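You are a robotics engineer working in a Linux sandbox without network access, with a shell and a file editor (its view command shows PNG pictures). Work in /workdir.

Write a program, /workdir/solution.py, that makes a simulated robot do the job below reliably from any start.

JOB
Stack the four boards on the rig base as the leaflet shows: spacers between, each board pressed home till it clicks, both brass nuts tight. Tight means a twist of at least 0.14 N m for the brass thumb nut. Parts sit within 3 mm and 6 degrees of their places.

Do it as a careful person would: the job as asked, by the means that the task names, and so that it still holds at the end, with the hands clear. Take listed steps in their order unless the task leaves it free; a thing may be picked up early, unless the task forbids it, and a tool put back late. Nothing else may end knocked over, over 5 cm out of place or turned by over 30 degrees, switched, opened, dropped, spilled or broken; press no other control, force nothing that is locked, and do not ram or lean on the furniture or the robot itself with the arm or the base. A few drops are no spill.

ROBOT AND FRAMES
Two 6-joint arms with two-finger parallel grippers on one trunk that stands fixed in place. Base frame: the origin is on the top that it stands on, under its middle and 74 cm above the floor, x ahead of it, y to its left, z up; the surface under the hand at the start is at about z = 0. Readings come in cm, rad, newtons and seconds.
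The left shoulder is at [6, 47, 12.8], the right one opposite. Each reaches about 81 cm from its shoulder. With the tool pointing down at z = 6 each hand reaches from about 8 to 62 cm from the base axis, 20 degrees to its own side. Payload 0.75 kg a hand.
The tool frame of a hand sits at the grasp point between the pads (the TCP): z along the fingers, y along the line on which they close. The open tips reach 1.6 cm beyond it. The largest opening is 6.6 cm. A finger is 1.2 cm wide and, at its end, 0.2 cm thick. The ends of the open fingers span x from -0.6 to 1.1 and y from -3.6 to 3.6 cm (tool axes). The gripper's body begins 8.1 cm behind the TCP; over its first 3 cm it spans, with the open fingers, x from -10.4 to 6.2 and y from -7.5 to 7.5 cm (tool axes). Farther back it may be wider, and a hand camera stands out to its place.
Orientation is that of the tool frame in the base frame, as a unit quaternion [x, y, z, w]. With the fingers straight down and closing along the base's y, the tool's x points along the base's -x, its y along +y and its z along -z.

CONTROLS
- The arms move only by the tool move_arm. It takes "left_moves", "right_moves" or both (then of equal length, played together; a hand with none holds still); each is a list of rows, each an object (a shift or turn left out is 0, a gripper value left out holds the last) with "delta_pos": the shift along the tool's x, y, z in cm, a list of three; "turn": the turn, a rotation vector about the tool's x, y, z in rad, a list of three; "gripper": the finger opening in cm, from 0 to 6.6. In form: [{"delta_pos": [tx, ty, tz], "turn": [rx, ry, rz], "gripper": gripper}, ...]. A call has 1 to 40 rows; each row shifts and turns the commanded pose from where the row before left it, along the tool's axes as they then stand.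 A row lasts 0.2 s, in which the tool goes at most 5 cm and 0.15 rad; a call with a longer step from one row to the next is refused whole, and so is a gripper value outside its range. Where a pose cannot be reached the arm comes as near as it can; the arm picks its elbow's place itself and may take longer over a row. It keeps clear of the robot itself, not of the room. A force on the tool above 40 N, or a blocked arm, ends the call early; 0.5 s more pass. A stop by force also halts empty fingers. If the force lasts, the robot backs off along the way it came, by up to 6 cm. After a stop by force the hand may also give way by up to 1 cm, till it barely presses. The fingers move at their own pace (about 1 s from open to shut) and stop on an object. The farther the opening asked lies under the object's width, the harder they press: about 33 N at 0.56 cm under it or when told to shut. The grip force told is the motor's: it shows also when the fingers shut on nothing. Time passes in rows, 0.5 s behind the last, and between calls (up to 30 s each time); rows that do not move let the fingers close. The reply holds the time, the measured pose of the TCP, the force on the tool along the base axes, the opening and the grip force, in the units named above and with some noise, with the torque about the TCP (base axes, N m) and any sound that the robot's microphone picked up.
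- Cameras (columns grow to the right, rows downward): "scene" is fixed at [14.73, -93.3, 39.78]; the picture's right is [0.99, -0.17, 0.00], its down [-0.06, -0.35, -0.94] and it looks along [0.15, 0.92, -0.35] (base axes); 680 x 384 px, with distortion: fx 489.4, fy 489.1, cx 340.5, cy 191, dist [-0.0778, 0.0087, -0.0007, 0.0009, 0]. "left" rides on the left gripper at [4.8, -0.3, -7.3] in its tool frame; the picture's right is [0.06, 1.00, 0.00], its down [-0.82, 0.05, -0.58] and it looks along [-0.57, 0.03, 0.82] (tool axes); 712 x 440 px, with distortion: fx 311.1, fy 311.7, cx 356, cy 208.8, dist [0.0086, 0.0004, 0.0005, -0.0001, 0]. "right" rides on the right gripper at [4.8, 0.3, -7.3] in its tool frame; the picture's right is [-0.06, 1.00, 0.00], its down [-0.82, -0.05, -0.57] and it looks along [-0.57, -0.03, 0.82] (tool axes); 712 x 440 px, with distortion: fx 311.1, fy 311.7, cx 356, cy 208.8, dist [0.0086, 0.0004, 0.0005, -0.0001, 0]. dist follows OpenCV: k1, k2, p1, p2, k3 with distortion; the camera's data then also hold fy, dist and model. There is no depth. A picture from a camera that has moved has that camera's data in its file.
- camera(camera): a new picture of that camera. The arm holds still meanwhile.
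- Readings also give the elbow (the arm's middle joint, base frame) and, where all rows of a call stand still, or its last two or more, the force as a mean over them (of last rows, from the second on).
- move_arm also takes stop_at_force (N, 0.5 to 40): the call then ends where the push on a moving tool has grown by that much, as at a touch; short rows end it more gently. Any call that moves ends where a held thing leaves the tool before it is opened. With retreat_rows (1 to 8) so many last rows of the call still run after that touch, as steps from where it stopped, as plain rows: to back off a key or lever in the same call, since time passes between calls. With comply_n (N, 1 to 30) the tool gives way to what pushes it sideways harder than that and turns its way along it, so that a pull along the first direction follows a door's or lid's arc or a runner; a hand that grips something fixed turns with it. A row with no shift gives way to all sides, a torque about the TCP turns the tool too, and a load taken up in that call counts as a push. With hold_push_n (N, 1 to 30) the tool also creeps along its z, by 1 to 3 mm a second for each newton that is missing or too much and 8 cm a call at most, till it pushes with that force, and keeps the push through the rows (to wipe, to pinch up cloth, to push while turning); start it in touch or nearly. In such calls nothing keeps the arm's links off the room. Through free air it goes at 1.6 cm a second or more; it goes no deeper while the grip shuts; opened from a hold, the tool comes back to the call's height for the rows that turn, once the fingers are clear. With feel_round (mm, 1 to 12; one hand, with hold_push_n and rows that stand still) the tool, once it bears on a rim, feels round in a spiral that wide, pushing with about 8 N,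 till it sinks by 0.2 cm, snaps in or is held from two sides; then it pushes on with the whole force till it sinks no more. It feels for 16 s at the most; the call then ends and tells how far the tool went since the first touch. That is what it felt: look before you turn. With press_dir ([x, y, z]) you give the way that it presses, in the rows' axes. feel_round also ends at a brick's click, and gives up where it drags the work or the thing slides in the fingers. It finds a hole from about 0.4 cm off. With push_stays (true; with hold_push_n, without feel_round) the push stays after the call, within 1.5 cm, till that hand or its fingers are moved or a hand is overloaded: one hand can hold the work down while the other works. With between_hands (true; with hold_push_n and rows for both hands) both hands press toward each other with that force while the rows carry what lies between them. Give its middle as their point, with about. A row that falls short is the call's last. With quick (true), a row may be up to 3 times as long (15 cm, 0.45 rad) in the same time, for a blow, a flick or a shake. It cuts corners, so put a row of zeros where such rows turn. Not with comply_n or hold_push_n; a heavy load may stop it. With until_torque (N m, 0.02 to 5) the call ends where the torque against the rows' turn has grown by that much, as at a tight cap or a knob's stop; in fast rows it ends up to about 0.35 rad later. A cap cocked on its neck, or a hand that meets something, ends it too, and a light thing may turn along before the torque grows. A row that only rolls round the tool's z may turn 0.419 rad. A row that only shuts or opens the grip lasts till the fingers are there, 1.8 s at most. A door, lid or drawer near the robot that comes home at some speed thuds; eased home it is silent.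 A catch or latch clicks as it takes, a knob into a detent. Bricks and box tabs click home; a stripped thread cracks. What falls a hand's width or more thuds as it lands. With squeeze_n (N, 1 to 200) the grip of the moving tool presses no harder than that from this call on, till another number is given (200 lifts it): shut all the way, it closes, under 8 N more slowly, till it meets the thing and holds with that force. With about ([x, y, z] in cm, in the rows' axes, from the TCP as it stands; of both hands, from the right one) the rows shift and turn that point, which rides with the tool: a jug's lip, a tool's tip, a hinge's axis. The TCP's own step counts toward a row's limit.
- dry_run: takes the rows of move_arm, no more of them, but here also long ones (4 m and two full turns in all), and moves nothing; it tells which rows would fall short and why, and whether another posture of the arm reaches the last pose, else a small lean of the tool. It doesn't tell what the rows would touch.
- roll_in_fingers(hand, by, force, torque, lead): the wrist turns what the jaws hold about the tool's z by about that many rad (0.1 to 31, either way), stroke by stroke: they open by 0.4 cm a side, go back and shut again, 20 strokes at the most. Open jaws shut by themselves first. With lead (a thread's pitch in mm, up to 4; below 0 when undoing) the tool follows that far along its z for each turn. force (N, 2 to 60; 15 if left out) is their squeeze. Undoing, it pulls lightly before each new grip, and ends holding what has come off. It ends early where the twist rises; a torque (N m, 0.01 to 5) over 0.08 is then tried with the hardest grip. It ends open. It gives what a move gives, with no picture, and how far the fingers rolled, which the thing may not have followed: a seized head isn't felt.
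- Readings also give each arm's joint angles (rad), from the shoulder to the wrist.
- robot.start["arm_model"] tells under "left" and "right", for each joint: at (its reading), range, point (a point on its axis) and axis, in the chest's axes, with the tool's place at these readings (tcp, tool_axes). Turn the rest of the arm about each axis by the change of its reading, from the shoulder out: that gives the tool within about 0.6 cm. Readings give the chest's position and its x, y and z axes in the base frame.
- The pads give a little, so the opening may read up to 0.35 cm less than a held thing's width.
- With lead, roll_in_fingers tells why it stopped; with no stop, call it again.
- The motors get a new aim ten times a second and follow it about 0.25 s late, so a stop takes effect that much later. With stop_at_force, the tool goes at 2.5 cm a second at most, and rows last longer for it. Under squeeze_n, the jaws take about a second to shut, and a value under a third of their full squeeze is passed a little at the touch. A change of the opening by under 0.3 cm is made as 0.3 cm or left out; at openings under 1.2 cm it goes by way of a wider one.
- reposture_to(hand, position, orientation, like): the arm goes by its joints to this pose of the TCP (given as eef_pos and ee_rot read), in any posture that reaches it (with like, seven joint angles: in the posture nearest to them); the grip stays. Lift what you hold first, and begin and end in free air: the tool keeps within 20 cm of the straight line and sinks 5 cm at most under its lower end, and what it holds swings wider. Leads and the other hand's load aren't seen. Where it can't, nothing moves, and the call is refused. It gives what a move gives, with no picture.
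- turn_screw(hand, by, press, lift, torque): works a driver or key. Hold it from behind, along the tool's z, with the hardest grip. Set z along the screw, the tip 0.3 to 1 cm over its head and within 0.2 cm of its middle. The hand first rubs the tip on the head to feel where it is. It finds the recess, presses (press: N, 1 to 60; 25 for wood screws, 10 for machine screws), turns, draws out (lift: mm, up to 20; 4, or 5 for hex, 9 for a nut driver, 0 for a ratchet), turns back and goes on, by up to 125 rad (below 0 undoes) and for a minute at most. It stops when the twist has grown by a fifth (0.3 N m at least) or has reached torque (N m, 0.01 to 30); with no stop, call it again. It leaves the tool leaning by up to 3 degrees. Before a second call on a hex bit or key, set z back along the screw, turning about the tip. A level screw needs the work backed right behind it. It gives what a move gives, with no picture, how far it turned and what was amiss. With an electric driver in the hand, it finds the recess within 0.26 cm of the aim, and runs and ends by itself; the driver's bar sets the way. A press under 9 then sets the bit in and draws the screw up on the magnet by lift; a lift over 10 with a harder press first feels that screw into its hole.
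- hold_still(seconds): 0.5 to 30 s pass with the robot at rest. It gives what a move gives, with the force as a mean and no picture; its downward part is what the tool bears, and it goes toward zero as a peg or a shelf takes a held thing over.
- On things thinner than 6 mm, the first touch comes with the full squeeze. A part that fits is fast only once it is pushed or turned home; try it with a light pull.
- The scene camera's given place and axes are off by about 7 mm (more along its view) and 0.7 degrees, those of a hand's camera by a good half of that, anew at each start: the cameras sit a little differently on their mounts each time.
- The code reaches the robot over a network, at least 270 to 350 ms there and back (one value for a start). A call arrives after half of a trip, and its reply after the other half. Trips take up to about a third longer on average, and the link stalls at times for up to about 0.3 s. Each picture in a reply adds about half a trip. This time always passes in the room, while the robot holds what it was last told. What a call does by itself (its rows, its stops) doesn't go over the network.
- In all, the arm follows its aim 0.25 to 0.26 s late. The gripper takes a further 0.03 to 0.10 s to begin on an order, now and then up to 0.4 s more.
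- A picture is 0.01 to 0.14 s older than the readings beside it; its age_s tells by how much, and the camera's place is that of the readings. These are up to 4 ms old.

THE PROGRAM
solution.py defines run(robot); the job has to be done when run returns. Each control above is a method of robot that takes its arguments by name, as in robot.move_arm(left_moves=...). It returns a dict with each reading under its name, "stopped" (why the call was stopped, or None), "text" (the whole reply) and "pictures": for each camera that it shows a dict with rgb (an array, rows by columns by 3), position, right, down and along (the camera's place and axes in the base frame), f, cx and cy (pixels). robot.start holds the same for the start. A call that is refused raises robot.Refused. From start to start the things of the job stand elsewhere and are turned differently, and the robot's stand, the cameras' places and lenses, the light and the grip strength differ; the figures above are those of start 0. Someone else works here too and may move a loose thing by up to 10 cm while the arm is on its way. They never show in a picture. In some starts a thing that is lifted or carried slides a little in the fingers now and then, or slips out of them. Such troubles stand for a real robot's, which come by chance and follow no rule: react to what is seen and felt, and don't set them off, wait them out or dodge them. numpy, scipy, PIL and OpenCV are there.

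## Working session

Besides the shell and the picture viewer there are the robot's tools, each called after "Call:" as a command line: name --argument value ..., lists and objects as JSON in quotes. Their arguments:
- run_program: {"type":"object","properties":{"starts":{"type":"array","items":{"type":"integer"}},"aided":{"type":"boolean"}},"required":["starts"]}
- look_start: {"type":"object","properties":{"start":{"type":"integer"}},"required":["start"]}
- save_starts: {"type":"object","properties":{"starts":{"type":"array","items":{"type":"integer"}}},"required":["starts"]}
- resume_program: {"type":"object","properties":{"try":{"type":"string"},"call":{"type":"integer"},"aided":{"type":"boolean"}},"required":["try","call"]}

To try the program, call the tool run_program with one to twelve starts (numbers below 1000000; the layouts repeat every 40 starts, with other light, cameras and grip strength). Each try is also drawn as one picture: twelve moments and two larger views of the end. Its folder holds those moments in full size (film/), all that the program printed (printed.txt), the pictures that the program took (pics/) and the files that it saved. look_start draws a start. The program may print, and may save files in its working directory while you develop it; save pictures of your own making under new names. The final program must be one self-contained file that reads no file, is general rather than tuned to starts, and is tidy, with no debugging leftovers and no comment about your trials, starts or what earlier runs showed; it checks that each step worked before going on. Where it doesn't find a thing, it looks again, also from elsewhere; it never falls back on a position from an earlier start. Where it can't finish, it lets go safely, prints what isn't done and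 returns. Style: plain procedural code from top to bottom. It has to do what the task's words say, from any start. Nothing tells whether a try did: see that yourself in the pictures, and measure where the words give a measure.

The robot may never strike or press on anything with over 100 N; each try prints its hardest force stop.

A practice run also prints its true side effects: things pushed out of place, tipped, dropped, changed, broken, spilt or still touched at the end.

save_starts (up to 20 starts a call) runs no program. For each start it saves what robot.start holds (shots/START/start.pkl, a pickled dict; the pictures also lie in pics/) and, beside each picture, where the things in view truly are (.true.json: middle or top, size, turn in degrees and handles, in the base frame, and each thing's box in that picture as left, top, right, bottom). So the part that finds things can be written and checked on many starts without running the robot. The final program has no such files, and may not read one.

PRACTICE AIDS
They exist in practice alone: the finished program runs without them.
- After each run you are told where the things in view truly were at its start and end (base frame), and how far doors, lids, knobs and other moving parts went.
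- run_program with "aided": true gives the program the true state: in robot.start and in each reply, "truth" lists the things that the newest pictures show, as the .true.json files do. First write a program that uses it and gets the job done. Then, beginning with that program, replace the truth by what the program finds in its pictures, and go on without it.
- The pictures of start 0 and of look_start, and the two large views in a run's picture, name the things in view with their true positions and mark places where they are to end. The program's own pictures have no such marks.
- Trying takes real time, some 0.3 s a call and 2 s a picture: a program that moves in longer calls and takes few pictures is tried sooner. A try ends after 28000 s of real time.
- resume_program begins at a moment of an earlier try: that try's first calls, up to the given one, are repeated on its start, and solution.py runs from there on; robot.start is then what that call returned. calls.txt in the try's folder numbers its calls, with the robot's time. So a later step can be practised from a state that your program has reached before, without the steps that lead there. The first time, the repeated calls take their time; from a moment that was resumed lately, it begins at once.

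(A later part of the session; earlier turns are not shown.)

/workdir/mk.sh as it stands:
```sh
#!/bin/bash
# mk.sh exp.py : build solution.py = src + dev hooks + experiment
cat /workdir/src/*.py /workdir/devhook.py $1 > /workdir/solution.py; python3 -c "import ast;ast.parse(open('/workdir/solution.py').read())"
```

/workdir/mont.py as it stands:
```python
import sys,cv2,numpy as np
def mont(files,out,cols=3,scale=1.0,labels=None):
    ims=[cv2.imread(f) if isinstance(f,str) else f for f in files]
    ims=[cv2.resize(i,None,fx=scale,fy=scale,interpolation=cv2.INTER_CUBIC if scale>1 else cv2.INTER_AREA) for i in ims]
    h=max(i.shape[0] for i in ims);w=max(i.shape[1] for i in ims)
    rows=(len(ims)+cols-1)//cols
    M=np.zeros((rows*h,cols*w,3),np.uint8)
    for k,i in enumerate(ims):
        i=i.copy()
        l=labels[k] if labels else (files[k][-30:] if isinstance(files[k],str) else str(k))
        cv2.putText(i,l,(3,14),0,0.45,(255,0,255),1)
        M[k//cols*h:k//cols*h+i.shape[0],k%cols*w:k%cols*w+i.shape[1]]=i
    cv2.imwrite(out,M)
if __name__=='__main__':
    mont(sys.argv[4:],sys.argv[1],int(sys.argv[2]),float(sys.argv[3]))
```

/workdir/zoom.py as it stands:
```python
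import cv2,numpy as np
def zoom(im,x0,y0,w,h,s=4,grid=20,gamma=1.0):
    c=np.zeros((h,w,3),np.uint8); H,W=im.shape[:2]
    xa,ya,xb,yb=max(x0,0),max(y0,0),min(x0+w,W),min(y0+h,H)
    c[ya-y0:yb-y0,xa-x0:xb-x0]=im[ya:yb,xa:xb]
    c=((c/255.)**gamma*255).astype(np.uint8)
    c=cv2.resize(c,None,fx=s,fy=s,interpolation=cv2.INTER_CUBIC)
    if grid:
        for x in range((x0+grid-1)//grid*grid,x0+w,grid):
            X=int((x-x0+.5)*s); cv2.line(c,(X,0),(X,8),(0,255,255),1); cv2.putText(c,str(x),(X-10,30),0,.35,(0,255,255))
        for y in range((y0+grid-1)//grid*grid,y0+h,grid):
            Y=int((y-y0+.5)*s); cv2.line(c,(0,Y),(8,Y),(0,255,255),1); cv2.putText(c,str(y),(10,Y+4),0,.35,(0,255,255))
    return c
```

```bash
cd /workdir && cat src/f_run.py
```

```text
# ---------------------------------------------------------------- onto the rods

def rod_place(rod, height):
    return S["rig"] @ flat(HOLE_X, rod * HOLE_Y, 0, height)


def hand_for(held, rod, height):
    """The hand pose that puts its load on a rod (0: on both), with the load's underside at this height."""
    place = rod_place(rod, height) if rod else lifted(S["rig"], height + BOARD_THICK)
    return place @ inverse(held)


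def height_of(held):
    return (tool() @ held)[2, 3] - (BOARD_THICK if S["load"] in ORDER else 0)


def thread(robot, held, rod):
    """Slip the load over the tip of a rod (0: of both). Gives its pose in the tool's frame."""
    for _ in range(5):
        if not rod:
            aside = hand(carry(S["rig"], [-15, 0, 20]), polar(hand_for(held, rod, ROD_TOP))[3]) @ pose(3 * X)
            fly(robot, aside)
            view = look(robot)
            held = track_load(view, held)
            track_rig(view, held)
        fly(robot, hand_for(held, rod, ROD_TOP + 1.5))
        view = look(robot)
        held = track_load(view, held)
        if rod:
            track_rig(view, held)
        creep(robot, hand_for(held, rod, ROD_TOP + 0.8))
        settle(robot, hand_for(held, rod, ROD_TOP + 0.35), 0.05)
        trace("aligned", gap(hand_for(held, rod, ROD_TOP + 0.35), tool()))
        creep(robot, hand_for(held, rod, ROD_TOP - 0.6), 0.3)
        trace("down", gap(hand_for(held, rod, ROD_TOP), tool()))
        if height_of(held) > ROD_TOP - 0.28:
            press_down(robot, 5, feel_round=3)
            trace("felt", gap(hand_for(held, rod, ROD_TOP), tool()))
        if height_of(held) < ROD_TOP - 0.28:
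            return held
    raise Failed(f"the {S['load']} did not go onto the rods")


def put_spacer(robot, rod):
    held = thread(robot, pick(robot, "spacer"), rod)
    seat = RIG_TOP + S["level"] * LEVEL
    creep(robot, hand_for(held, rod, seat + 0.1))
    view = look(robot)
    track_rig(view, held)
    trace("seated", gap(hand_for(held, rod, seat), tool()))
    set_fingers(robot, 2.2)
    creep(robot, lifted(tool(), ROD_TOP + 1.5 - seat), 2.5)


def put_board(robot, colour):
    held = thread(robot, pick(robot, colour), 0)
    S["clicks"], top = 0, RIG_TOP + (S["level"] + 1) * LEVEL
    creep(robot, hand_for(held, 0, top - BOARD_THICK + 0.4))
    trace("seated", gap(hand_for(held, 0, top - BOARD_THICK), tool()))
    set_fingers(robot, OPEN)
    yaw = polar(tool())[3]
    fly(robot, hand(carry(S["rig"], 14 * Z), yaw) @ pose(-1.5 * X))
    view = look(robot)
    place, share, count, _ = fit_outline(view, view["camera"], board_outline(colour), lifted(S["rig"], top + 0.1),
                                         [0.3, 0.3, 0.3, 0.03, 0.03, 0.05], (10, 7, 5, 3, 2, 2))
    trace("board", share, count, gap(place, lifted(S["rig"], top)))
    S["level"] += 1
    set_fingers(robot, 0)
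    for force, x in [(18, 0), (28, 0), (28, 1.0), (28, -1.0)]:
        if S["clicks"]:
            break
        spot = hand(carry(S["rig"], [x, 0, top + 0.9]), yaw) @ pose([-0.4, 0, -TIP])
        creep(robot, lifted(spot, 1), 2.5)
        settle(robot, spot, 0.15, 2)
        press_down(robot, force, 10)
        trace("pressed", force, x, S["clicks"], gap(lifted(spot, -0.9), tool()))
        creep(robot, lifted(tool(), 4))


# ---------------------------------------------------------------- the nuts

def roll_rows(angle, step):
    """Rows that roll the wrist to this angle."""
    count = int(abs(angle - S["q"][5]) / step) + 1
    return [{"turn": [0, 0, (angle - S["q"][5]) / count]}] * count


def find_nut(view, near):
    holes = seek_holes(view, near[2, 3] + ROUND["nut"]["high"], near[:3, 3], 2.2)[0]
    fits = [fit_outline(view, view["camera"], round_outline("nut"), flat(x, y, 0, near[2, 3]), [0.2, 0.2, 0.1, 0, 0, 0], (5, 3, 2, 2))
            for x, y in holes[:4]]
    return max((fit for fit in fits if fit[1] > 0.45), key=lambda fit: fit[2], default=None)


def put_nut(robot, rod):
    held = thread(robot, pick(robot, "nut"), rod)
    trace("seated", gap(hand_for(held, rod, THREAD_TOP), tool()))
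    set_fingers(robot, 3.5)
    tighten(robot, rod)


def tighten(robot, rod):
    nut, stops = rod_place(rod, THREAD_TOP - 0.2), 0
    creep(robot, hand([*nut[:2, 3], GRIP_HEIGHT + 0.2], polar(tool())[3]))
    for _ in range(16):
        move(robot, roll_rows(-STROKE, 0.4))
        S["aim"][5] = S["q"][5] - FRICTION[5]
        fit = find_nut(look(robot), nut)
        if fit:
            nut[:2, 3] = fit[0][:2, 3]
        trace("nut", fit and fit[1], fit and fit[0][:3, 3], carry(inverse(tool()), nut[:3, 3]))
        settle(robot, hand([*nut[:2, 3], GRIP_HEIGHT], polar(tool())[3]) @ pose(-0.1 * X), 0.2, 3)
        move(robot, [dict(rows_along([S["read"], nudge(S["read"], -jacobian(S["q"]) @ trail())])[0], gripper=0)] + [{}] * 4)
        S["aim"] = S["q"].copy()
        trace("grip", S["opening"], carry(inverse(tool()), nut[:3, 3]))
        if not holds("nut"):
            set_fingers(robot, 3.5)
            continue
        reply = move(robot, [{"delta_pos": [0, 0, PUSH]}] + roll_rows(STROKE, 0.25), until_torque=TWIST)
        trace("rolled", S["q"][5], S["opening"], carry(inverse(tool()), nut[:3, 3]))
        if reply["stopped"]:
            stops += 1
        move(robot, [{"delta_pos": [0, 0, -0.4 if reply["stopped"] else -PUSH]}, {"gripper": 3.5}])
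        S["aim"] = S["q"].copy()
        if stops == 2:
            break
    creep(robot, lifted(tool(), 4))


GRIP_HEIGHT, STROKE, PUSH, TWIST = 10.95, 2.7, 0.7, 0.22


def build(robot):
    park_left_arm(robot)
    for view in calibrate(robot):
        note_parts(view)
    survey(robot, dict(spacer=8, nut=2, **{colour: 1 for colour in ORDER}))
    for colour in ORDER:
        for rod in (-1, 1):
            put_spacer(robot, rod)
        put_board(robot, colour)
    for rod in (-1, 1):
        put_nut(robot, rod)
    fly(robot, hand([26, -36, 25]), OPEN)


def run(robot):
    begin(robot)
    build(robot)
```

```bash
cd /workdir && cat exp/none.py; ./mk.sh exp/none.py; cat dev.py | head -80
```

```text
import glob,pickle,json,sys,os,time
for f in sorted(glob.glob('/workdir/src/*.py')): exec(open(f).read())
from scipy.spatial.transform import Rotation as Rot
np.set_printoptions(suppress=True,linewidth=200,precision=2)
from mont import mont
from zoom import zoom
def cam_of(p):
    u,_,vt=np.linalg.svd(np.stack([p['right'],p['down'],p['along']],1)); return pose(p['position'],u@vt)
def tool_of(r): return pose(r['right_eef_pos'],Rot.from_quat(r['right_ee_rot']).as_matrix())
def bgr(a): return np.clip(a[:,:,::-1],0,255).astype(np.uint8).copy()
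def loadlog(d):
    L=[]
    with open(d+'/log.pkl','rb') as f:
        while True:
            try: L.append(pickle.load(f))
            except EOFError: break
    return L
def views_of(L,final=True):
    """views with the run's final calibration"""
    last=[e for e in L if e[0]=='state']
    V=[]
    for e in L:
        if e[0]=='view':
            v=dict(e[2]); v['rgb']=cv2.imdecode(v['rgb'],1).astype(np.float32); v['n']=e[1]; v['tag']=e[3]; v['S']=e[4]
            S.update(e[4])
            if final and last:
                S.update(last[-1][2]); v['camera']=true_camera(v,S['numbers']); v['tool']=correction(v['links'],S['numbers'])@v['given']@inverse(S['mount'])
            v['clear']=clear_of_fingers(v,5); V.append(v)
    return V
def draw(im,v,pts,col=(255,0,255),r=1,off=(0,0),s=1):
    for u in project(v,v['camera'],np.atleast_2d(pts)):
        u=(u-off+.5)*s-.5
        if np.abs(u).max()<5000: cv2.circle(im,(int(round(u[0]*16)),int(round(u[1]*16))),int(r*16),col,-1,cv2.LINE_AA,4)
```

Call:
run_program --starts '[0,1,3]' --aided true

```text
start 0: the program ran to its end; ended at 738 s after 410 calls; force stops 0; side effects: none; picture: runs/016_start0/film.png
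truly, at the start (base frame, cm): nylon spacer middle [17.9, -22.2, 0.8], turned -118.0 degrees; nylon spacer middle [25.3, -23.9, 0.8], turned -116.0 degrees; nylon spacer middle [25.8, -13.7, 0.8], turned -59.0 degrees; nylon spacer middle [16.2, -27.7, 0.8], turned -119.0 degrees; nylon spacer middle [19.0, -18.4, 0.8], turned -109.0 degrees; nylon spacer middle [28.0, -29.1, 0.8], turned -72.0 degrees; nylon spacer middle [21.8, -1.8, 0.8], turned 18.0 degrees; nylon spacer middle [18.7, -34.9, 0.8], turned 158.0 degrees; green rig board middle [42.8, -36.8, 1.1], turned -76.0 degrees; red rig board middle [33.4, -4.6, 1.1], turned -94.0 degrees; blue rig board middle [34.1, -38.7, 1.1], turned -86.0 degrees; white rig board middle [41.9, -7.4, 1.1], turned -92.0 degrees; brass thumb nut middle [27.8, -19.2, 0.9], turned -92.0 degrees; brass thumb nut middle [19.9, -27.4, 0.9], turned -171.0 degrees; thumb nut middle [28.0, 36.2, 11.4], turned -90.0 degrees; cage lid middle [28.0, 29.0, 11.5], turned -90.0 degrees
truly, at the end (base frame, cm): nylon spacer middle [34.7, -26.2, 6.0], turned 176.0 degrees; nylon spacer middle [34.8, -26.2, 2.6], turned -152.0 degrees; nylon spacer middle [34.7, -26.2, 7.7], turned -162.0 degrees; nylon spacer middle [34.7, -26.2, 4.3], turned -113.0 degrees; nylon spacer middle [34.9, -17.8, 7.7], turned 113.0 degrees; green rig board middle [35.4, -22.0, 3.5], turned -91.0 degrees; red rig board middle [35.4, -22.0, 5.2], turned -91.0 degrees; blue rig board middle [35.4, -22.0, 6.9], turned -91.0 degrees; white rig board middle [35.4, -22.0, 8.6], turned -91.0 degrees; brass thumb nut middle [34.7, -26.2, 9.5], turned -90.0 degrees; brass thumb nut middle [24.9, -22.6, 0.9], turned -180.0 degrees; rig base middle [35.4, -22.0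, 4.8], turned -91.0 degrees; thumb nut middle [28.0, 36.2, 11.4], turned -90.0 degrees; cage lid middle [28.0, 29.0, 11.5], turned -90.0 degrees; card stand middle [27.0, 44.0, 2.2], turned -90.0 degrees; card cage middle [28.0, 29.0, 5.8], turned -90.0 degrees
rod)
                         ~~~~^^^^^^^^^^^^^^
  File "solution.py", line 1041, in g
    try: return f(robot, *a, **k)
                ~^^^^^^^^^^^^^^^^
  File "solution.py", line 794, in pick
    raise Failed(f"the {kind} could not be picked up")
<run_path>.Failed: the nut could not be picked up

start 1: the program ran to its end; ended at 856 s after 468 calls; force stops 0; side effects: none; picture: runs/016_start1/film.png
truly, at the start (base frame, cm): nylon spacer middle [23.7, -26.5, 0.8], turned -57.0 degrees; nylon spacer middle [26.8, -22.6, 0.8], turned -101.0 degrees; nylon spacer middle [15.4, -19.8, 0.8], turned -123.0 degrees; nylon spacer middle [18.7, -34.0, 0.8], turned -76.0 degrees; nylon spacer middle [27.3, -6.3, 0.8], turned -83.0 degrees; nylon spacer middle [24.7, -38.8, 0.8], turned 152.0 degrees; nylon spacer middle [24.2, -1.7, 0.8], turned 99.0 degrees; nylon spacer middle [20.4, -37.7, 0.8], turned -97.0 degrees; green rig board middle [43.1, -37.1, 1.1], turned 48.0 degrees; red rig board middle [34.6, -5.3, 1.1], turned -70.0 degrees; blue rig board middle [32.6, -38.4, 1.1], turned -88.0 degrees; white rig board middle [44.2, -2.5, 1.1], turned -99.0 degrees; brass thumb nut middle [26.3, -17.9, 0.9], turned -106.0 degrees; brass thumb nut middle [20.8, -19.6, 0.9], turned -84.0 degrees; red tray middle [28.3, 11.4, 1.3], turned -90.0 degrees; thumb nut middle [28.0, 21.8, 11.4], turned -90.0 degrees
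truly, at the end (base frame, cm): nylon spacer middle [34.1, -16.5, 6.0], turned -110.0 degrees; nylon spacer middle [33.0, -24.8, 7.7], turned 180.0 degrees; nylon spacer middle [33.0, -24.8, 6.0], turned -132.0 degrees; nylon spacer middle [33.0, -24.8, 2.6], turned -147.0 degrees; nylon spacer middle [33.0, -24.7, 4.3], turned 23.0 degrees; green rig board middle [34.2, -20.7, 3.5], turned -98.0 degrees; red rig board middle [34.2, -20.7, 5.2], turned -98.0 degrees; blue rig board middle [34.2, -20.7, 6.9], turned -98.0 degrees; white rig board middle [34.2, -20.7, 8.6], turned -98.0 degrees; brass thumb nut middle [34.1, -16.5, 9.5], turned -96.0 degrees; brass thumb nut middle [33.0, -24.8, 9.5], turned -164.0 degrees; cage lid middle [28.0, 29.0, 11.5], turned -90.0 degrees; thumb nut middle [28.0, 21.8, 11.4], turned -90.0 degrees; card cage middle [28.0, 29.0, 5.8], turned -90.0 degrees; rig base middle [34.2, -20.7, 4.8], turned -98.0 degrees; red tray middle [28.3, 11.4, 1.3], turned -90.0 degrees

start 3: the program ran to its end; ended at 998 s after 503 calls; force stops 0; side effects: none; picture: runs/016_start3/film.png
truly, at the start (base frame, cm): nylon spacer middle [24.1, -33.2, 0.8], turned -101.0 degrees; nylon spacer middle [31.2, -32.7, 0.8], turned -124.0 degrees; green rig board middle [37.4, -40.4, 1.1], turned -80.0 degrees; red rig board middle [28.9, -5.1, 1.1], turned -86.0 degrees; blue rig board middle [27.1, -40.8, 1.1], turned -90.0 degrees; white rig board middle [38.8, -6.7, 1.1], turned -91.0 degrees; brass thumb nut middle [21.8, -17.7, 0.9], turned -65.0 degrees; brass thumb nut middle [21.8, -24.0, 0.9], turned -88.0 degrees; thumb nut middle [23.0, 36.2, 11.4], turned -90.0 degrees; cage lid middle [23.0, 29.0,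 11.5], turned -90.0 degrees; card stand middle [22.0, 44.0, 2.2], turned -90.0 degrees; leaflet middle [59.0, 29.0, 13.3], turned -90.0 degrees; rig base middle [30.5, -22.0, 4.8], turned -90.0 degrees; card cage middle [23.0, 29.0, 5.8], turned -90.0 degrees; thumb nut middle [23.0, 21.8, 11.4], turned -90.0 degrees; black cartridge middle [22.0, -67.6, 0.9], turned -84.0 degrees
truly, at the end (base frame, cm): nylon spacer middle [28.6, -25.3, 7.7], turned -15.0 degrees; nylon spacer middle [28.6, -25.4, 2.6], turned -171.0 degrees; nylon spacer middle [28.7, -25.3, 6.0], turned 160.0 degrees; nylon spacer middle [28.7, -25.4, 4.3], turned 94.0 degrees; green rig board middle [29.8, -21.3, 3.5], turned -98.0 degrees; red rig board middle [29.8, -21.3, 5.2], turned -98.0 degrees; blue rig board middle [29.8, -21.3, 6.9], turned -98.0 degrees; white rig board middle [29.8, -21.3, 8.6], turned -98.0 degrees; brass thumb nut middle [29.8, -17.0, 9.5], turned -60.0 degrees; brass thumb nut middle [28.6, -25.3, 9.5], turned -112.0 degrees; thumb nut middle [23.0, 36.2, 11.4], turned -90.0 degrees; cage lid middle [23.0, 29.0, 11.5], turned -90.0 degrees; rig base middle [29.8, -21.3, 4.8], turned -98.0 degrees; card stand middle [22.0, 44.0, 2.2], turned -90.0 degrees; leaflet middle [59.0, 29.0, 13.3], turned -90.0 degrees; card cage middle [23.0, 29.0, 5.8], turned -90.0 degrees
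truly, parts that move: white kit box left back ear turns from 90 (shut) to 0 (open) degrees: 0 at the start, 0 to 0 on the way, 0 at the end; white kit box left lid wing turns from 90 (shut) to 0 (open) degrees: 0 at the start, 0 to 0 on the way, 0 at the end
```

```bash
cd /workdir; cat runs/016_start0/trace.txt | cut -c1-170
```

```text
27 put_spacer -1 t 51.9
   39 load 0.97 33 [-1.5 -0.7  0.8 -0.1  0.3  0. ]
   39 rig 0.97 111 [ 0.3  0.1  0.4 -0.   0.   0. ]
   41 aligned [ 0.2 -0.   0.9  0.5  0.2 -0.1] F [1.6, 0.0, 2.8] Tz 0.12
   42 down [-0.3 -0.   5.5 -0.3 -0.1  0. ] F [0.7, 1.2, 3.7] Tz -0.06
   44 rig 0.72 49 [-0.5  0.   0.6 -0.  -0.  -0. ]
   44 seated [-1.1 -0.1 -1.6 -0.1  0.   0.1] F [1.6, -0.2, 4.0] Tz 0.08
46 put_spacer 1 t 93.2
   60 load 0.74 23 [-1.8 -0.7  0.6 -0.1 -0.  -0. ]
   60 rig 0.97 148 [-0.3  0.1  0.2  0.   0.  -0. ]
   62 aligned [-0.4 -0.1 -0.6  0.   0.2  0.3] F [0.0, 0.9, 2.0] Tz -0.07
   63 down [-0.4  0.3  7.8 -0.  -0.3  0.3] F [0.4, 0.9, 4.1] Tz -0.07
   65 rig 0.67 71 [-0.1  0.1  0.4  0.  -0.   0. ]
   65 seated [-0.4  0.  -2.9 -0.   0.1 -0.5] F [0.2, 0.8, 3.2] Tz -0.12
67 put_board green t 128.6
   79 load 0.76 60 [-2.7 -0.7  0.2 -0.2  0.6  0.2]
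   79 rig 0.59 60 [ 0.9 -1.2  1.2  0.  -0.  -0.7]
   81 load 0.87 67 [ 0.5 -0.1 -0.1 -0.5 -0.5  0. ]
   87 aligned [ 0.2  0.6 -1.4 -0.1  0.2 -0.1] F [3.1, 0.9, -3.9] Tz 0.11
   88 down [-0.5 -2.8  6.4 -0.4  0.   0.1] F [0.7, 0.1, 2.5] Tz 0.06
   89 seated [-0.2 -1.2 -5.8 -0.4  0.3  0.1] F [1.1, 2.8, 2.6] Tz 0.01
   92 board 0.84 57 [ 0.3 -0.2  2.6 -0.6  0.8  0. ]
  ! 96 move_arm snap  0.0
   96 pressed 18 0 1 [-0.3  0.9 -4.5 -0.4  0.6  0.3] F [-2.4, -4.1, 19.3] Tz 0.1
97 put_spacer -1 t 179.3
   108 load 0.94 30 [-1.2 -0.6  0.6 -0.   0.   0. ]
   108 rig 0.97 67 [ 0.7 -0.2  0.3 -0.   0.   0.1]
   112 aligned [-0.4  0.  -0.5 -0.1  0.   0.2] F [6.5, 5.4, -0.5] Tz 0.0
   113 down [-0.4 -0.   6.5  0.1  0.1 -0.3] F [0.0, -0.7, 1.9] Tz -0.12
   115 rig 0.83 55 [-0.4  0.2  0.2 -0.  -0.  -0.1]
   115 seated [-0.4 -0.1 -1.3 -0.   0.1  0.1] F [1.3, 0.7, 4.5] Tz 0.11
117 put_spacer 1 t 212.7
   130 load 0.68 19 [-1.1 -0.6  0.5 -0.1 -0.1 -0. ]
   130 rig 0.94 96 [ 0.2 -0.2  0.3  0.   0.  -0.1]
   135 aligned [-0.2 -0.3 -1.1  0.1 -0.   0.1] F [-6.5, -6.1, -2.4] Tz -0.1
   136 down [-0.1  0.3  6.3 -0.3 -0.2 -0.1] F [0.0, 0.4, 3.2] Tz -0.09
   138 rig 0.80 57 [-0.5  0.2  0.2  0.  -0.   0.1]
   138 seated [-0.6 -0.2 -2.   0.1 -0.1 -0. ] F [1.3, 0.6, 2.9] Tz 0.08
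140 put_board red t 245.3
   156 load 0.86 64 [-0.7 -0.6  0.3  0.3  0.3 -0.2]
   156 rig 0.79 53 [ 0.5 -0.5  0.1 -0.  -0.  -0.1]
   158 load 0.83 62 [-0.1 -0.   0.  -0.7  0.2 -0. ]
   160 aligned [-0.  -0.4  0.4  0.   0.3  0.1] F [0.6, 0.5, 2.2] Tz -0.1
   161 down [-0.1 -1.7  5.  -0.4  0.1 -0.5] F [-0.4, 2.4, 3.6] Tz -0.15
   162 seated [-0.  -1.9 -4.6 -0.4 -0.1 -0.1] F [1.0, 3.3, 5.2] Tz 0.02
   165 board 0.85 58 [-0.2  0.2  1.9  0.1  0.1  0.3]
  ! 169 move_arm snap  0.0
   169 pressed 18 0 1 [ 0.9 -0.   0.2  0.1  0.2 -0.2] F [-4.7, -3.4, 19.7] Tz 0.0
170 put_spacer -1 t 301.7
   181 load 0.73 22 [-1.3 -0.6  0.1 -0.  -1.3  0. ]
   181 rig 0.95 42 [ 0.2  0.2  0.1 -0.   0.   0.1]
   183 aligned [-0.3  0.4 -0.8 -0.   0.  -0. ] F [0.2, 1.2, 3.2] Tz -0.11
   184 down [ 0.4 -0.2  6.4  0.1  0.  -0.2] F [1.5, -0.5, 2.9] Tz 0.07
   186 rig 0.88 57 [-0.3  0.1  0.3 -0.  -0.   0.1]
   186 seated [ 0.   0.3 -1.  -0.2  0.1  0.4] F [1.2, 1.9, 3.5] Tz 0.11
188 put_spacer 1 t 331.3
   202 load 0.65 20 [-1.3 -0.1  0.1 -0.   1.7  0. ]
   202 rig 0.97 77 [-0.1  0.1 -0.   0.  -0.  -0.1]
   208 aligned [-1.  -2.8 -1.3 -0.4  0.2  0.2] F [0.1, -2.1, -3.8] Tz 0.1
   209 down [-1.9 -2.2 -0.4 -0.6  0.7 -0.1] F [-2.1, -1.1, 10.9] Tz -0.08
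  ! 210 move_arm None stopped in row 3 (right hand): it sank and bears again, or is held from two sides; the commanded pose is now t 1.04
   210 felt [-0.6 -0.7 43.7  0.3  0.1 -0.4] F [-1.8, -1.2, 0.8] Tz -0.07
   212 rig 0.86 68 [-0.2  0.2  0.4  0.  -0.   0.1]
   212 seated [-0.2 -0.2 -2.3 -0.1  0.1  0.4] F [7.4, 8.7, -1.5] Tz 0.02
214 put_board blue t 376.5
   225 load 0.82 61 [-2.  -0.7  0.1 -0.3  0.2  0. ]
   225 rig 0.82 65 [-0.1 -0.8  1.3 -0.  -0.   0. ]
   227 load 0.83 62 [-0.1  0.  -0.   0.   0.  -0. ]
   229 aligned [-0.   0.4  0.5  0.3 -0.1 -0.1] F [0.9, -1.4, 2.8] Tz 0.08
   230 down [-0.2 -3.3  5.  -0.2 -0.1  0. ] F [-0.1, 0.5, 2.9] Tz 0.09
   231 seated [-0.3 -1.8 -5.1 -0.   0.  -0.2] F [0.2, 2.2, 4.0] Tz -0.08
   234 board 0.81 56 [-0.1  0.9  1.7  0.2 -0.1 -0.1]
  ! 238 move_arm snap  0.0
   238 pressed 18 0 1 [ 0.3  0.4 -5.1 -0.6  0.7 -0.1] F [-2.9, -3.7, 20.6] Tz 0.04
239 put_spacer -1 t 418.5
   254 load 0.72 23 [-1.2 -0.6  0.2  0.  -1.3  0. ]
   254 rig 0.98 49 [ 0.5  0.5  0.4 -0.   0.   0.1]
   260 aligned [ 0.7  0.6  0.2  0.2 -0.1  0.2] F [0.3, -0.4, 2.0] Tz -0.09
   261 down [-0.5 -0.2  6.2  0.1  0.1  0.2] F [0.1, 0.6, 3.3] Tz -0.02
   263 rig 0.90 61 [ 0.1  0.2  0.4 -0.   0.  -0.1]
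   263 seated [-0.3  0.  -0.5 -0.1  0.2  0.1] F [1.0, 1.1, 2.9] Tz -0.11
265 put_spacer 1 t 460.6
   275 load 0.91 31 [-1.4 -0.7  0.8  0.   0.1 -0. ]
   275 rig 0.97 75 [-0.3 -0.3  0.3  0.  -0.  -0.1]
   281 aligned [-0.7 -0.1 -0.9 -0.2  0.   0.1] F [5.0, 3.6, -2.3] Tz 0.07
   282 down [-0.7 -0.8  5.9  0.2  0.   0.2] F [-0.7, -2.4, 1.6] Tz 0.07
   284 rig 0.89 67 [ 0.1  0.3  0.1  0.  -0.   0.1]
   284 seated [-0.7 -0.7 -2.9 -0.3  0.2 -0. ] F [-0.1, 1.1, 3.6] Tz -0.09
286 put_board white t 491.9
   298 load 0.68 54 [-1.4 -0.7 -0.4  0.4  0.1  0.1]
   298 rig 0.84 37 [ 0.6 -0.7  0.3 -0.  -0.  -0.1]
   300 load 0.77 61 [ 0.  -0.   0.  -0.2  0.  -0. ]
   302 aligned [-0.1  0.2 -0.5 -0.   0.1  0.3] F [0.8, 0.7, 3.3] Tz 0.06
   303 down [-0.1 -1.3  5.6 -0.1 -0.1 -0.2] F [0.8, 2.2, 4.1] Tz -0.1
   304 seated [-0.2 -1.4 -5.7 -0.1 -0.1  0.1] F [1.7, 2.9, 6.7] Tz 0.12
   307 board 0.88 61 [-0.9  0.7  2.7  0.  -0.3  0.3]
  ! 311 move_arm snap  0.0
   311 pressed 18 0 1 [ 0.6 -0.  -0.6  0.   0.8 -0.3] F [-3.9, -5.3, 19.1] Tz 0.04
312 put_nut -1 t 535.4
   324 load 0.87 45 [-0.1 -0.7  0.5 -0.1  1.1  0. ]
   324 rig 1.00 25 [ 0.   0.4  0.2 -0.   0.   0.3]
   330 aligned [ 0.   0.1  0.2  0.  -0.2 -0.1] F [-5.7, -3.4, -1.8] Tz -0.04
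   331 down [-0.3 -0.7  5.3 -0.1  0.3  0.5] F [1.0, 0.7, 8.7] Tz 0.05
   331 seated [-0.3 -0.7 -0.2 -0.1  0.3  0.5] F [1.0, 0.7, 8.7] Tz 0.05
332 tighten -1 t 567.5
   335 nut 0.67 [ 34.45 -26.42   9.01] [-0.22 -0.19  2.16]
   337 grip 2.34 [0.14 0.13 2.15] F [-1.9, -1.7, 0.3] Tz 0.05
   338 rolled 2.69 2.21 [-0.01 -0.03  2.  ] F [-2.7, -2.3, 8.0] Tz 0.15
   341 nut 0.67 [ 34.35 -26.45   8.78] [0.07 0.03 2.13]
   342 grip 2.21 [0.05 0.14 2.17] F [-5.2, -3.5, 0.7] Tz -0.03
   343 rolled 2.68 2.21 [-0.02 -0.1   2.03] F [-2.9, -4.2, 6.3] Tz 0.15
   346 nut 0.69 [ 34.37 -26.44   8.72] [0.05 0.12 2.2 ]
   347 grip 2.26 [0.06 0.11 2.22] F [-3.0, -3.5, 0.0] Tz 0.18
   348 rolled 2.70 2.21 [-0.06 -0.07  2.08] F [-2.5, -3.2, 7.4] Tz 0.12
   351 nut 0.67 [ 34.53 -26.41   8.87] [0.19 0.12 2.26]
   353 grip 2.21 [0.   0.14 2.28] F [-3.7, -2.5, 0.1] Tz -0.03
   354 rolled 2.69 2.21 [-0.08  0.02  2.16] F [-3.3, -2.5, 10.3] Tz 0.13
   357 nut 0.73 [ 34.52 -26.41   8.8 ] [0.   0.1  2.32]
   361 grip 2.31 [0.21 0.09 2.07] F [0.3, 0.4, -0.4] Tz 0.06
   362 rolled 2.69 2.21 [0.03 0.   1.98] F [-1.0, -1.3, 5.7] Tz 0.09
   365 nut 0.65 [ 34.53 -26.39   8.74] [ 0.16 -0.04  2.1 ]
   366 grip 2.29 [0.19 0.08 2.09] F [-1.0, -1.1, 0.1] Tz 0.02
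   367 rolled 2.70 2.21 [0.04 0.02 1.97] F [-0.7, -1.3, 8.0] Tz 0.16
   370 nut 0.69 [ 34.56 -26.38   8.69] [0.17 0.02 2.2 ]
   371 grip 2.29 [0.09 0.09 2.21] F [-4.6, -1.6, -1.6] Tz 0.07
  ! 372 move_arm None stopped in row 23 (right hand): the torque grew by the amount asked; the commanded pose is now the measured on 2.24
   372 rolled 2.36 2.24 [-0.36  0.05  2.12] F [0.5, 1.0, 0.0] Tz -0.21
   375 nut 0.81 [ 34.52 -26.41   8.6 ] [0.09 0.09 2.27]
   377 grip 2.37 [0.01 0.12 2.26] F [-1.4, 0.3, 0.2] Tz -0.07
  ! 378 move_arm None stopped in row 6 (right hand): the torque grew by the amount asked; the commanded pose is now the measured one 1.01
   378 rolled -1.86 1.01 [-1.26  0.02  2.18] F [2.8, 0.2, 5.1] Tz -0.27
380 put_nut 1 t 681.8
Traceback (most recent call last):
  File "solution.py", line 1062, in run
    try: _run(robot)
         ~~~~^^^^^^^
  File "solution.py", line 996, in run
    build(robot)
    ~~~~~^^^^^^^
  File "solution.py", line 990, in build
    put_nut(robot, rod)
    ~~~~~~~^^^^^^^^^^^^
  File "solution.py", line 1041, in g
    try: return f(robot, *a, **k)
                ~^^^^^^^^^^^^^^^^
  File "solution.py", line 943, in put_nut
    held = thread(robot, pick(robot, "nut"), rod)
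                         ~~~~^^^^^^^^^^^^^^
  File "solution.py", line 1041, in g
    try: return f(robot, *a, **k)
                ~^^^^^^^^^^^^^^^^
  File "solution.py", line 794, in pick
    raise Failed(f"the {kind} could not be picked up")
<run_path>.Failed: the nut could not be picked up

end 410
```

View /workdir/runs/016_start0/film.png

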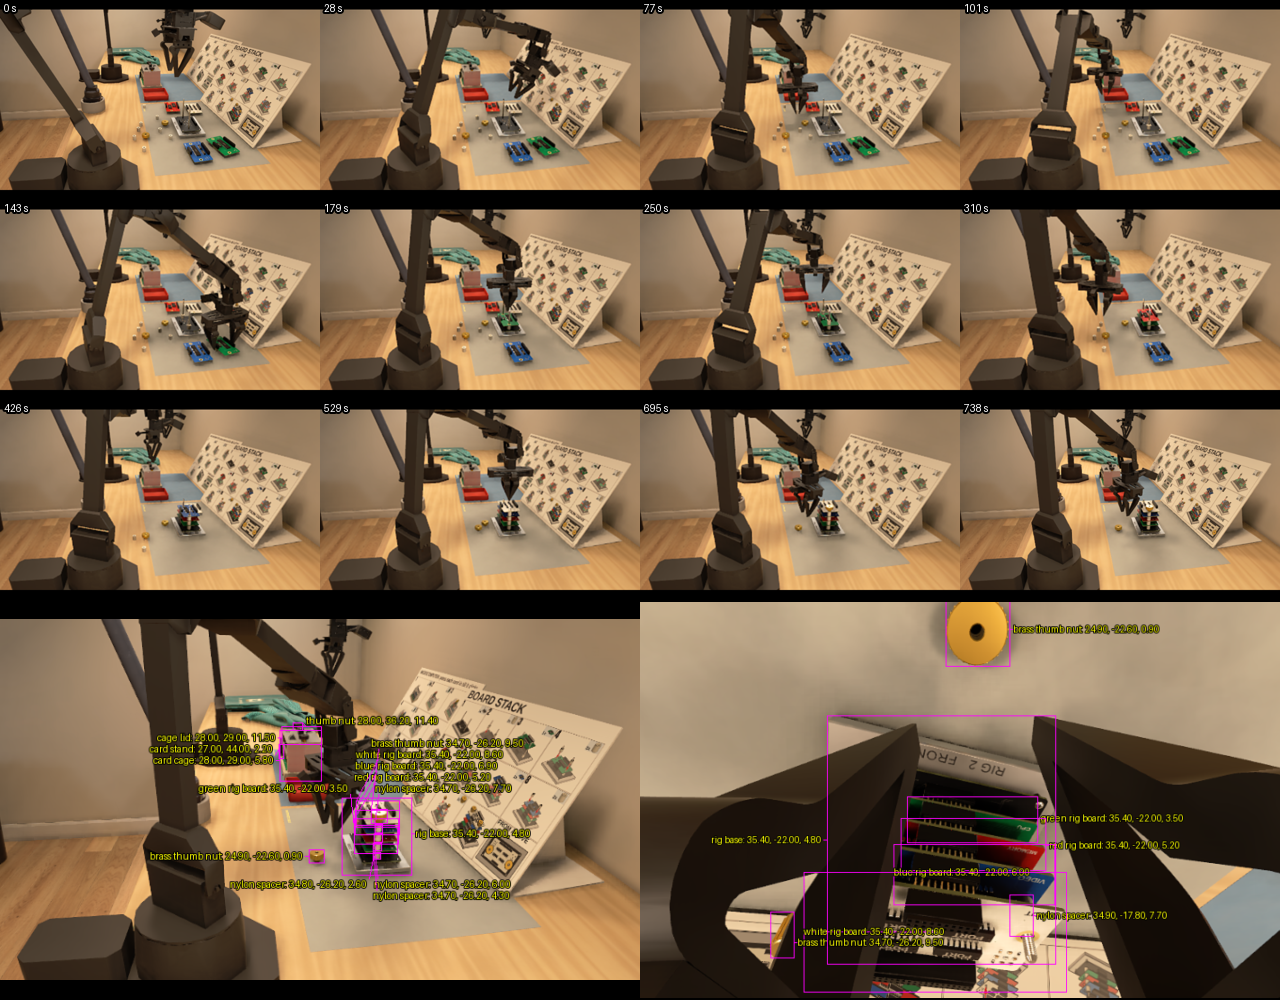

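```bash
cd /workdir && cat runs/016_start1/trace.txt | cut -c1-150 | grep -v " rig \| load \| aligned \| seated " | tail -100; sed -n '380,412p' runs/016_start0/calls.txt | cut -c1-220
```

```text
34 put_spacer -1 t 73.5
   53 down [-2.4 -1.9  0.8 -0.3  0.4  0.1] F [2.0, 1.3, 13.8] Tz -0.04
   54 felt [-0.1  0.8 77.4 -3.8  3.8 -0.3] F [-2.0, 0.2, 3.5] Tz -0.05
58 put_spacer 1 t 122.6
   74 down [-0.6  0.6  5.6  0.   0.2 -0.1] F [0.6, 1.3, 3.4] Tz 0.02
78 put_board green t 152.6
   105 down [-1.1  1.  -0.9 -0.1  0.4  0.3] F [0.2, -0.2, 12.7] Tz 0.12
  ! 106 move_arm None stopped in row 3 (right hand): it sank and bears again, or is held from two sides; the commanded pose is now t 5.52
   106 felt [ 1.3 -1.6 55.5 -3.6  3.5  0.6] F [0.3, 0.5, 0.2] Tz -0.01
   110 board 0.87 59 [0.4 0.7 1.7 0.4 0.2 0.1]
  ! 114 move_arm snap  0.0
   114 pressed 18 0 1 [ 0.2 -0.1 -4.6 -0.1  0.1 -0. ] F [-2.4, -3.2, 19.0] Tz 0.03
115 put_spacer -1 t 218.3
   131 down [-0.4 -0.2  5.3 -0.1 -0.2 -0.1] F [0.7, 1.9, 3.6] Tz -0.07
135 put_spacer 1 t 252.6
   154 down [-0.1 -0.5  5.7 -0.2  0.1  0.4] F [1.6, 0.1, 3.5] Tz 0.14
158 put_board red t 287.5
   176 down [-0.9 -0.6  4.7 -0.3  0.2 -0. ] F [1.6, 2.3, 3.2] Tz 0.0
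   180 board 0.89 63 [ 0.3 -0.1  2.   0.8  0.5 -0.2]
  ! 185 move_arm snap  0.0
   185 pressed 18 0 1 [-2.3  0.3 -4.8 -0.6  0.4  0. ] F [-7.0, -6.1, 18.9] Tz -0.07
186 put_spacer -1 t 334.2
   203 down [-0.1  0.2  5.3 -0.2  0.1 -0.1] F [2.2, 2.1, 4.0] Tz -0.03
207 put_spacer 1 t 364.8
   223 down [ 0.1  0.1  6.6 -0.2  0.1  0.4] F [1.2, 0.1, 3.0] Tz 0.03
227 put_board blue t 392.1
   242 down [-0.6 -0.7  5.6  0.1 -0.1  0.1] F [1.9, 0.9, 2.8] Tz -0.11
   246 board 0.89 65 [-0.1 -0.   1.9  0.3  0.2 -0.2]
  ! 251 move_arm snap  0.0
   251 pressed 18 0 1 [-1.1  0.1 -4.9 -0.   0.1 -0. ] F [-10.3, -6.3, 20.9] Tz -0.05
252 put_spacer -1 t 432.8
   269 down [-0.4  0.4  5.6  0.2  0.3  0.3] F [0.8, 0.9, 3.3] Tz 0.07
273 put_spacer 1 t 463.8
   291 down [-0.4  0.2  5.6 -0.2  0.2  0.2] F [-1.6, -1.4, 1.6] Tz 0.03
295 put_board white t 495.8
   318 down [-0.8 -0.6  5.7 -0.6  0.4  0.3] F [3.3, 2.9, 3.3] Tz 0.18
   322 board 0.75 51 [-1.  -0.5  4.  -0.6 -3.4 -2.6]
  ! 326 move_arm snap  0.0
   326 pressed 18 0 1 [-0.8 -1.  -0.5 -0.4  0.9 -0.1] F [-2.2, -3.1, 21.3] Tz 0.04
327 put_nut -1 t 545.9
   341 down [-0.2  0.2  5.6  0.1  0.2 -0.3] F [1.3, 0.6, 5.1] Tz -0.09
342 tighten -1 t 573.9
   345 nut 0.76 [ 34.58 -26.31   8.86] [ 0.12 -0.04  2.42]
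   347 grip 2.37 [0.01 0.07 2.01] F [4.2, 2.4, 0.5] Tz 0.05
   348 rolled 2.69 2.37 [-0.02 -0.09  1.89] F [-5.2, -5.9, 4.6] Tz 0.09
   351 nut 0.75 [ 34.59 -26.3    8.8 ] [0.03 0.09 2.1 ]
   352 grip 2.37 [-0.01  0.06  2.11] F [-2.5, -3.7, 0.0] Tz 0.05
   353 rolled 2.69 2.21 [-0.23 -0.12  1.99] F [-3.9, -2.9, 4.1] Tz 0.08
   356 nut 0.75 [ 34.57 -26.3    8.74] [-0.07  0.19  2.15]
   359 grip 2.23 [0.03 0.04 2.12] F [-2.8, -2.1, 0.5] Tz -0.07
   360 rolled 2.69 2.23 [ 0.07 -0.14  2.03] F [-3.5, -2.9, 5.8] Tz 0.16
   363 nut 0.67 [ 34.73 -26.29   8.85] [0.23 0.07 2.21]
   364 grip 2.23 [0.22 0.08 2.24] F [-1.3, -2.1, 0.6] Tz 0.03
   365 rolled 2.69 2.23 [ 0.17 -0.    2.17] F [-3.8, -6.7, 3.7] Tz 0.09
   368 nut 0.71 [ 34.73 -26.3    8.78] [-0.    0.17  2.51]
   372 grip 2.23 [0.1  0.07 2.27] F [-1.6, -2.0, 0.8] Tz 0.01
   373 rolled 2.69 2.21 [ 0.06 -0.    2.13] F [-3.7, -2.7, 8.7] Tz 0.1
   376 nut 0.61 [ 34.79 -26.29   8.76] [ 0.15 -0.07  2.3 ]
   379 grip 2.30 [0.17 0.07 2.09] F [1.9, 2.4, -0.3] Tz -0.07
   380 rolled 2.69 2.21 [0.04 0.05 1.97] F [-1.9, -1.1, 6.1] Tz 0.13
   383 nut 0.70 [ 34.76 -26.32   8.67] [ 0.25 -0.06  2.1 ]
   384 grip 2.30 [0.23 0.1  2.13] F [-5.7, -3.6, 0.1] Tz -0.02
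  ! 385 move_arm None stopped in row 23 (right hand): the torque grew by the amount asked; the commanded pose is now the measured on 2.23
   385 rolled 2.61 2.23 [0.15 0.02 2.03] F [-0.2, 1.7, 0.8] Tz -0.33
   388 nut 0.53 [ 34.86 -26.29   8.71] [ 0.2  -0.21  2.2 ]
   391 grip 2.30 [-0.    0.1   1.98] F [4.0, 1.4, 0.3] Tz 0.11
  ! 392 move_arm None stopped in row 8 (right hand): the held thing left the tool; the commanded pose is now the measured one 0.0
   392 rolled -1.07 0.00 [-1.3   0.51  1.77] F [-0.2, 1.0, 1.5] Tz -0.05
394 put_nut 1 t 689.3
   416 down [-3.5 -2.8  1.8 -0.5  0.8  0.2] F [3.6, 4.5, 9.5] Tz -0.08
  ! 417 move_arm None stopped in row 3 (right hand): it sank and bears again, or is held from two sides; the commanded pose is now t 2.21
   417 felt [-1.  -0.3  6.8 -0.6  1.4  0.9] F [-3.5, -2.9, -2.7] Tz 0.0
418 tighten 1 t 740.2
   421 nut 0.72 [ 34.6  -17.49   9.03] [-0.15 -0.04  2.45]
   423 grip 2.37 [0.27 0.12 2.  ] F [3.4, 4.4, -1.0] Tz -0.05
   424 rolled 2.70 2.37 [0.24 0.3  1.89] F [-3.4, -3.7, 5.9] Tz 0.11
   427 nut 0.66 [ 34.3  -17.42   9.01] [-0.04 -0.1   2.07]
   428 grip 2.37 [0.02 0.08 2.1 ] F [-4.5, -3.4, -0.3] Tz 0.1
   429 rolled 2.69 2.37 [-0.04 -0.02  2.02] F [-3.6, -3.6, 3.4] Tz 0.12
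   432 nut 0.61 [ 34.19 -17.46   8.8 ] [-0.26 -0.06  2.24]
   435 grip 2.32 [0.21 0.09 2.14] F [2.8, 3.7, 0.3] Tz -0.07
   436 rolled 2.69 2.23 [ 0.08 -0.    2.02] F [-0.8, -2.8, 5.2] Tz 0.13
   439 nut 0.60 [ 34.17 -17.38   8.86] [ 0.26 -0.18  2.04]
   441 grip 2.23 [0.1  0.06 2.2 ] F [-1.4, -1.3, 0.2] Tz 0.01
   442 rolled 2.69 2.21 [ 0.07 -0.04  2.09] F [-1.6, -1.8, 5.7] Tz 0.09
   445 nut 0.73 [ 34.19 -17.39   8.81] [-0.02  0.04  2.37]
   447 grip 2.21 [0.05 0.09 2.16] F [-2.2, -2.6, 0.1] Tz 0.02
   448 rolled 2.71 2.21 [-0.    0.05  2.05] F [-2.3, -2.1, 6.5] Tz 0.09
   451 nut 0.75 [ 34.22 -17.4    8.79] [-0.04  0.15  2.29]
   453 grip 2.21 [-0.01  0.11  2.08] F [-0.5, -0.5, 0.2] Tz -0.03
   454 rolled 2.69 2.21 [-0.09  0.05  1.99] F [0.4, -0.5, 8.1] Tz 0.12
   457 nut 0.71 [ 34.2  -17.39   8.72] [-0.05  0.11  2.21]
   458 grip 2.23 [-0.15  0.12  2.22] F [-2.3, -2.0, 0.1] Tz -0.06
  ! 459 move_arm None stopped in row 23 (right hand): the torque grew by the amount asked; the commanded pose is now the measured on 2.23
   459 rolled 2.54 2.23 [-0.48  0.08  2.14] F [-0.5, 0.4, 0.6] Tz -0.17
   462 nut 0.69 [ 34.21 -17.34   8.69] [-0.    0.28  2.28]
   464 grip 2.37 [0.23 0.09 2.21] F [-0.6, -1.1, 0.5] Tz 0.15
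  ! 465 move_arm None stopped in row 9 (right hand): the held thing left the tool; the commanded pose is now the measured one 0.0
   465 rolled -0.85 0.00 [-0.89  0.39  2.16] F [-2.9, -2.6, -1.0] Tz -0.05
end 468
380 681.8 s move_arm
381 688.0 s move_arm
382 688.3 s camera
383 691.2 s move_arm
384 691.5 s camera
385 694.9 s move_arm
386 695.2 s camera
387 698.3 s move_arm
388 698.7 s camera
389 702.0 s move_arm
390 702.3 s camera
391 705.2 s move_arm
392 705.6 s camera
393 708.9 s move_arm
394 709.2 s camera
395 712.3 s move_arm
396 712.6 s camera
397 715.9 s move_arm
398 716.2 s camera
399 719.1 s move_arm
400 719.4 s camera
401 722.8 s move_arm
402 723.1 s camera
403 726.1 s move_arm
404 726.5 s camera
405 729.8 s move_arm
406 730.1 s camera
407 733.2 s move_arm
408 733.6 s camera
409 737.0 s move_arm
410 737.3 s camera
```

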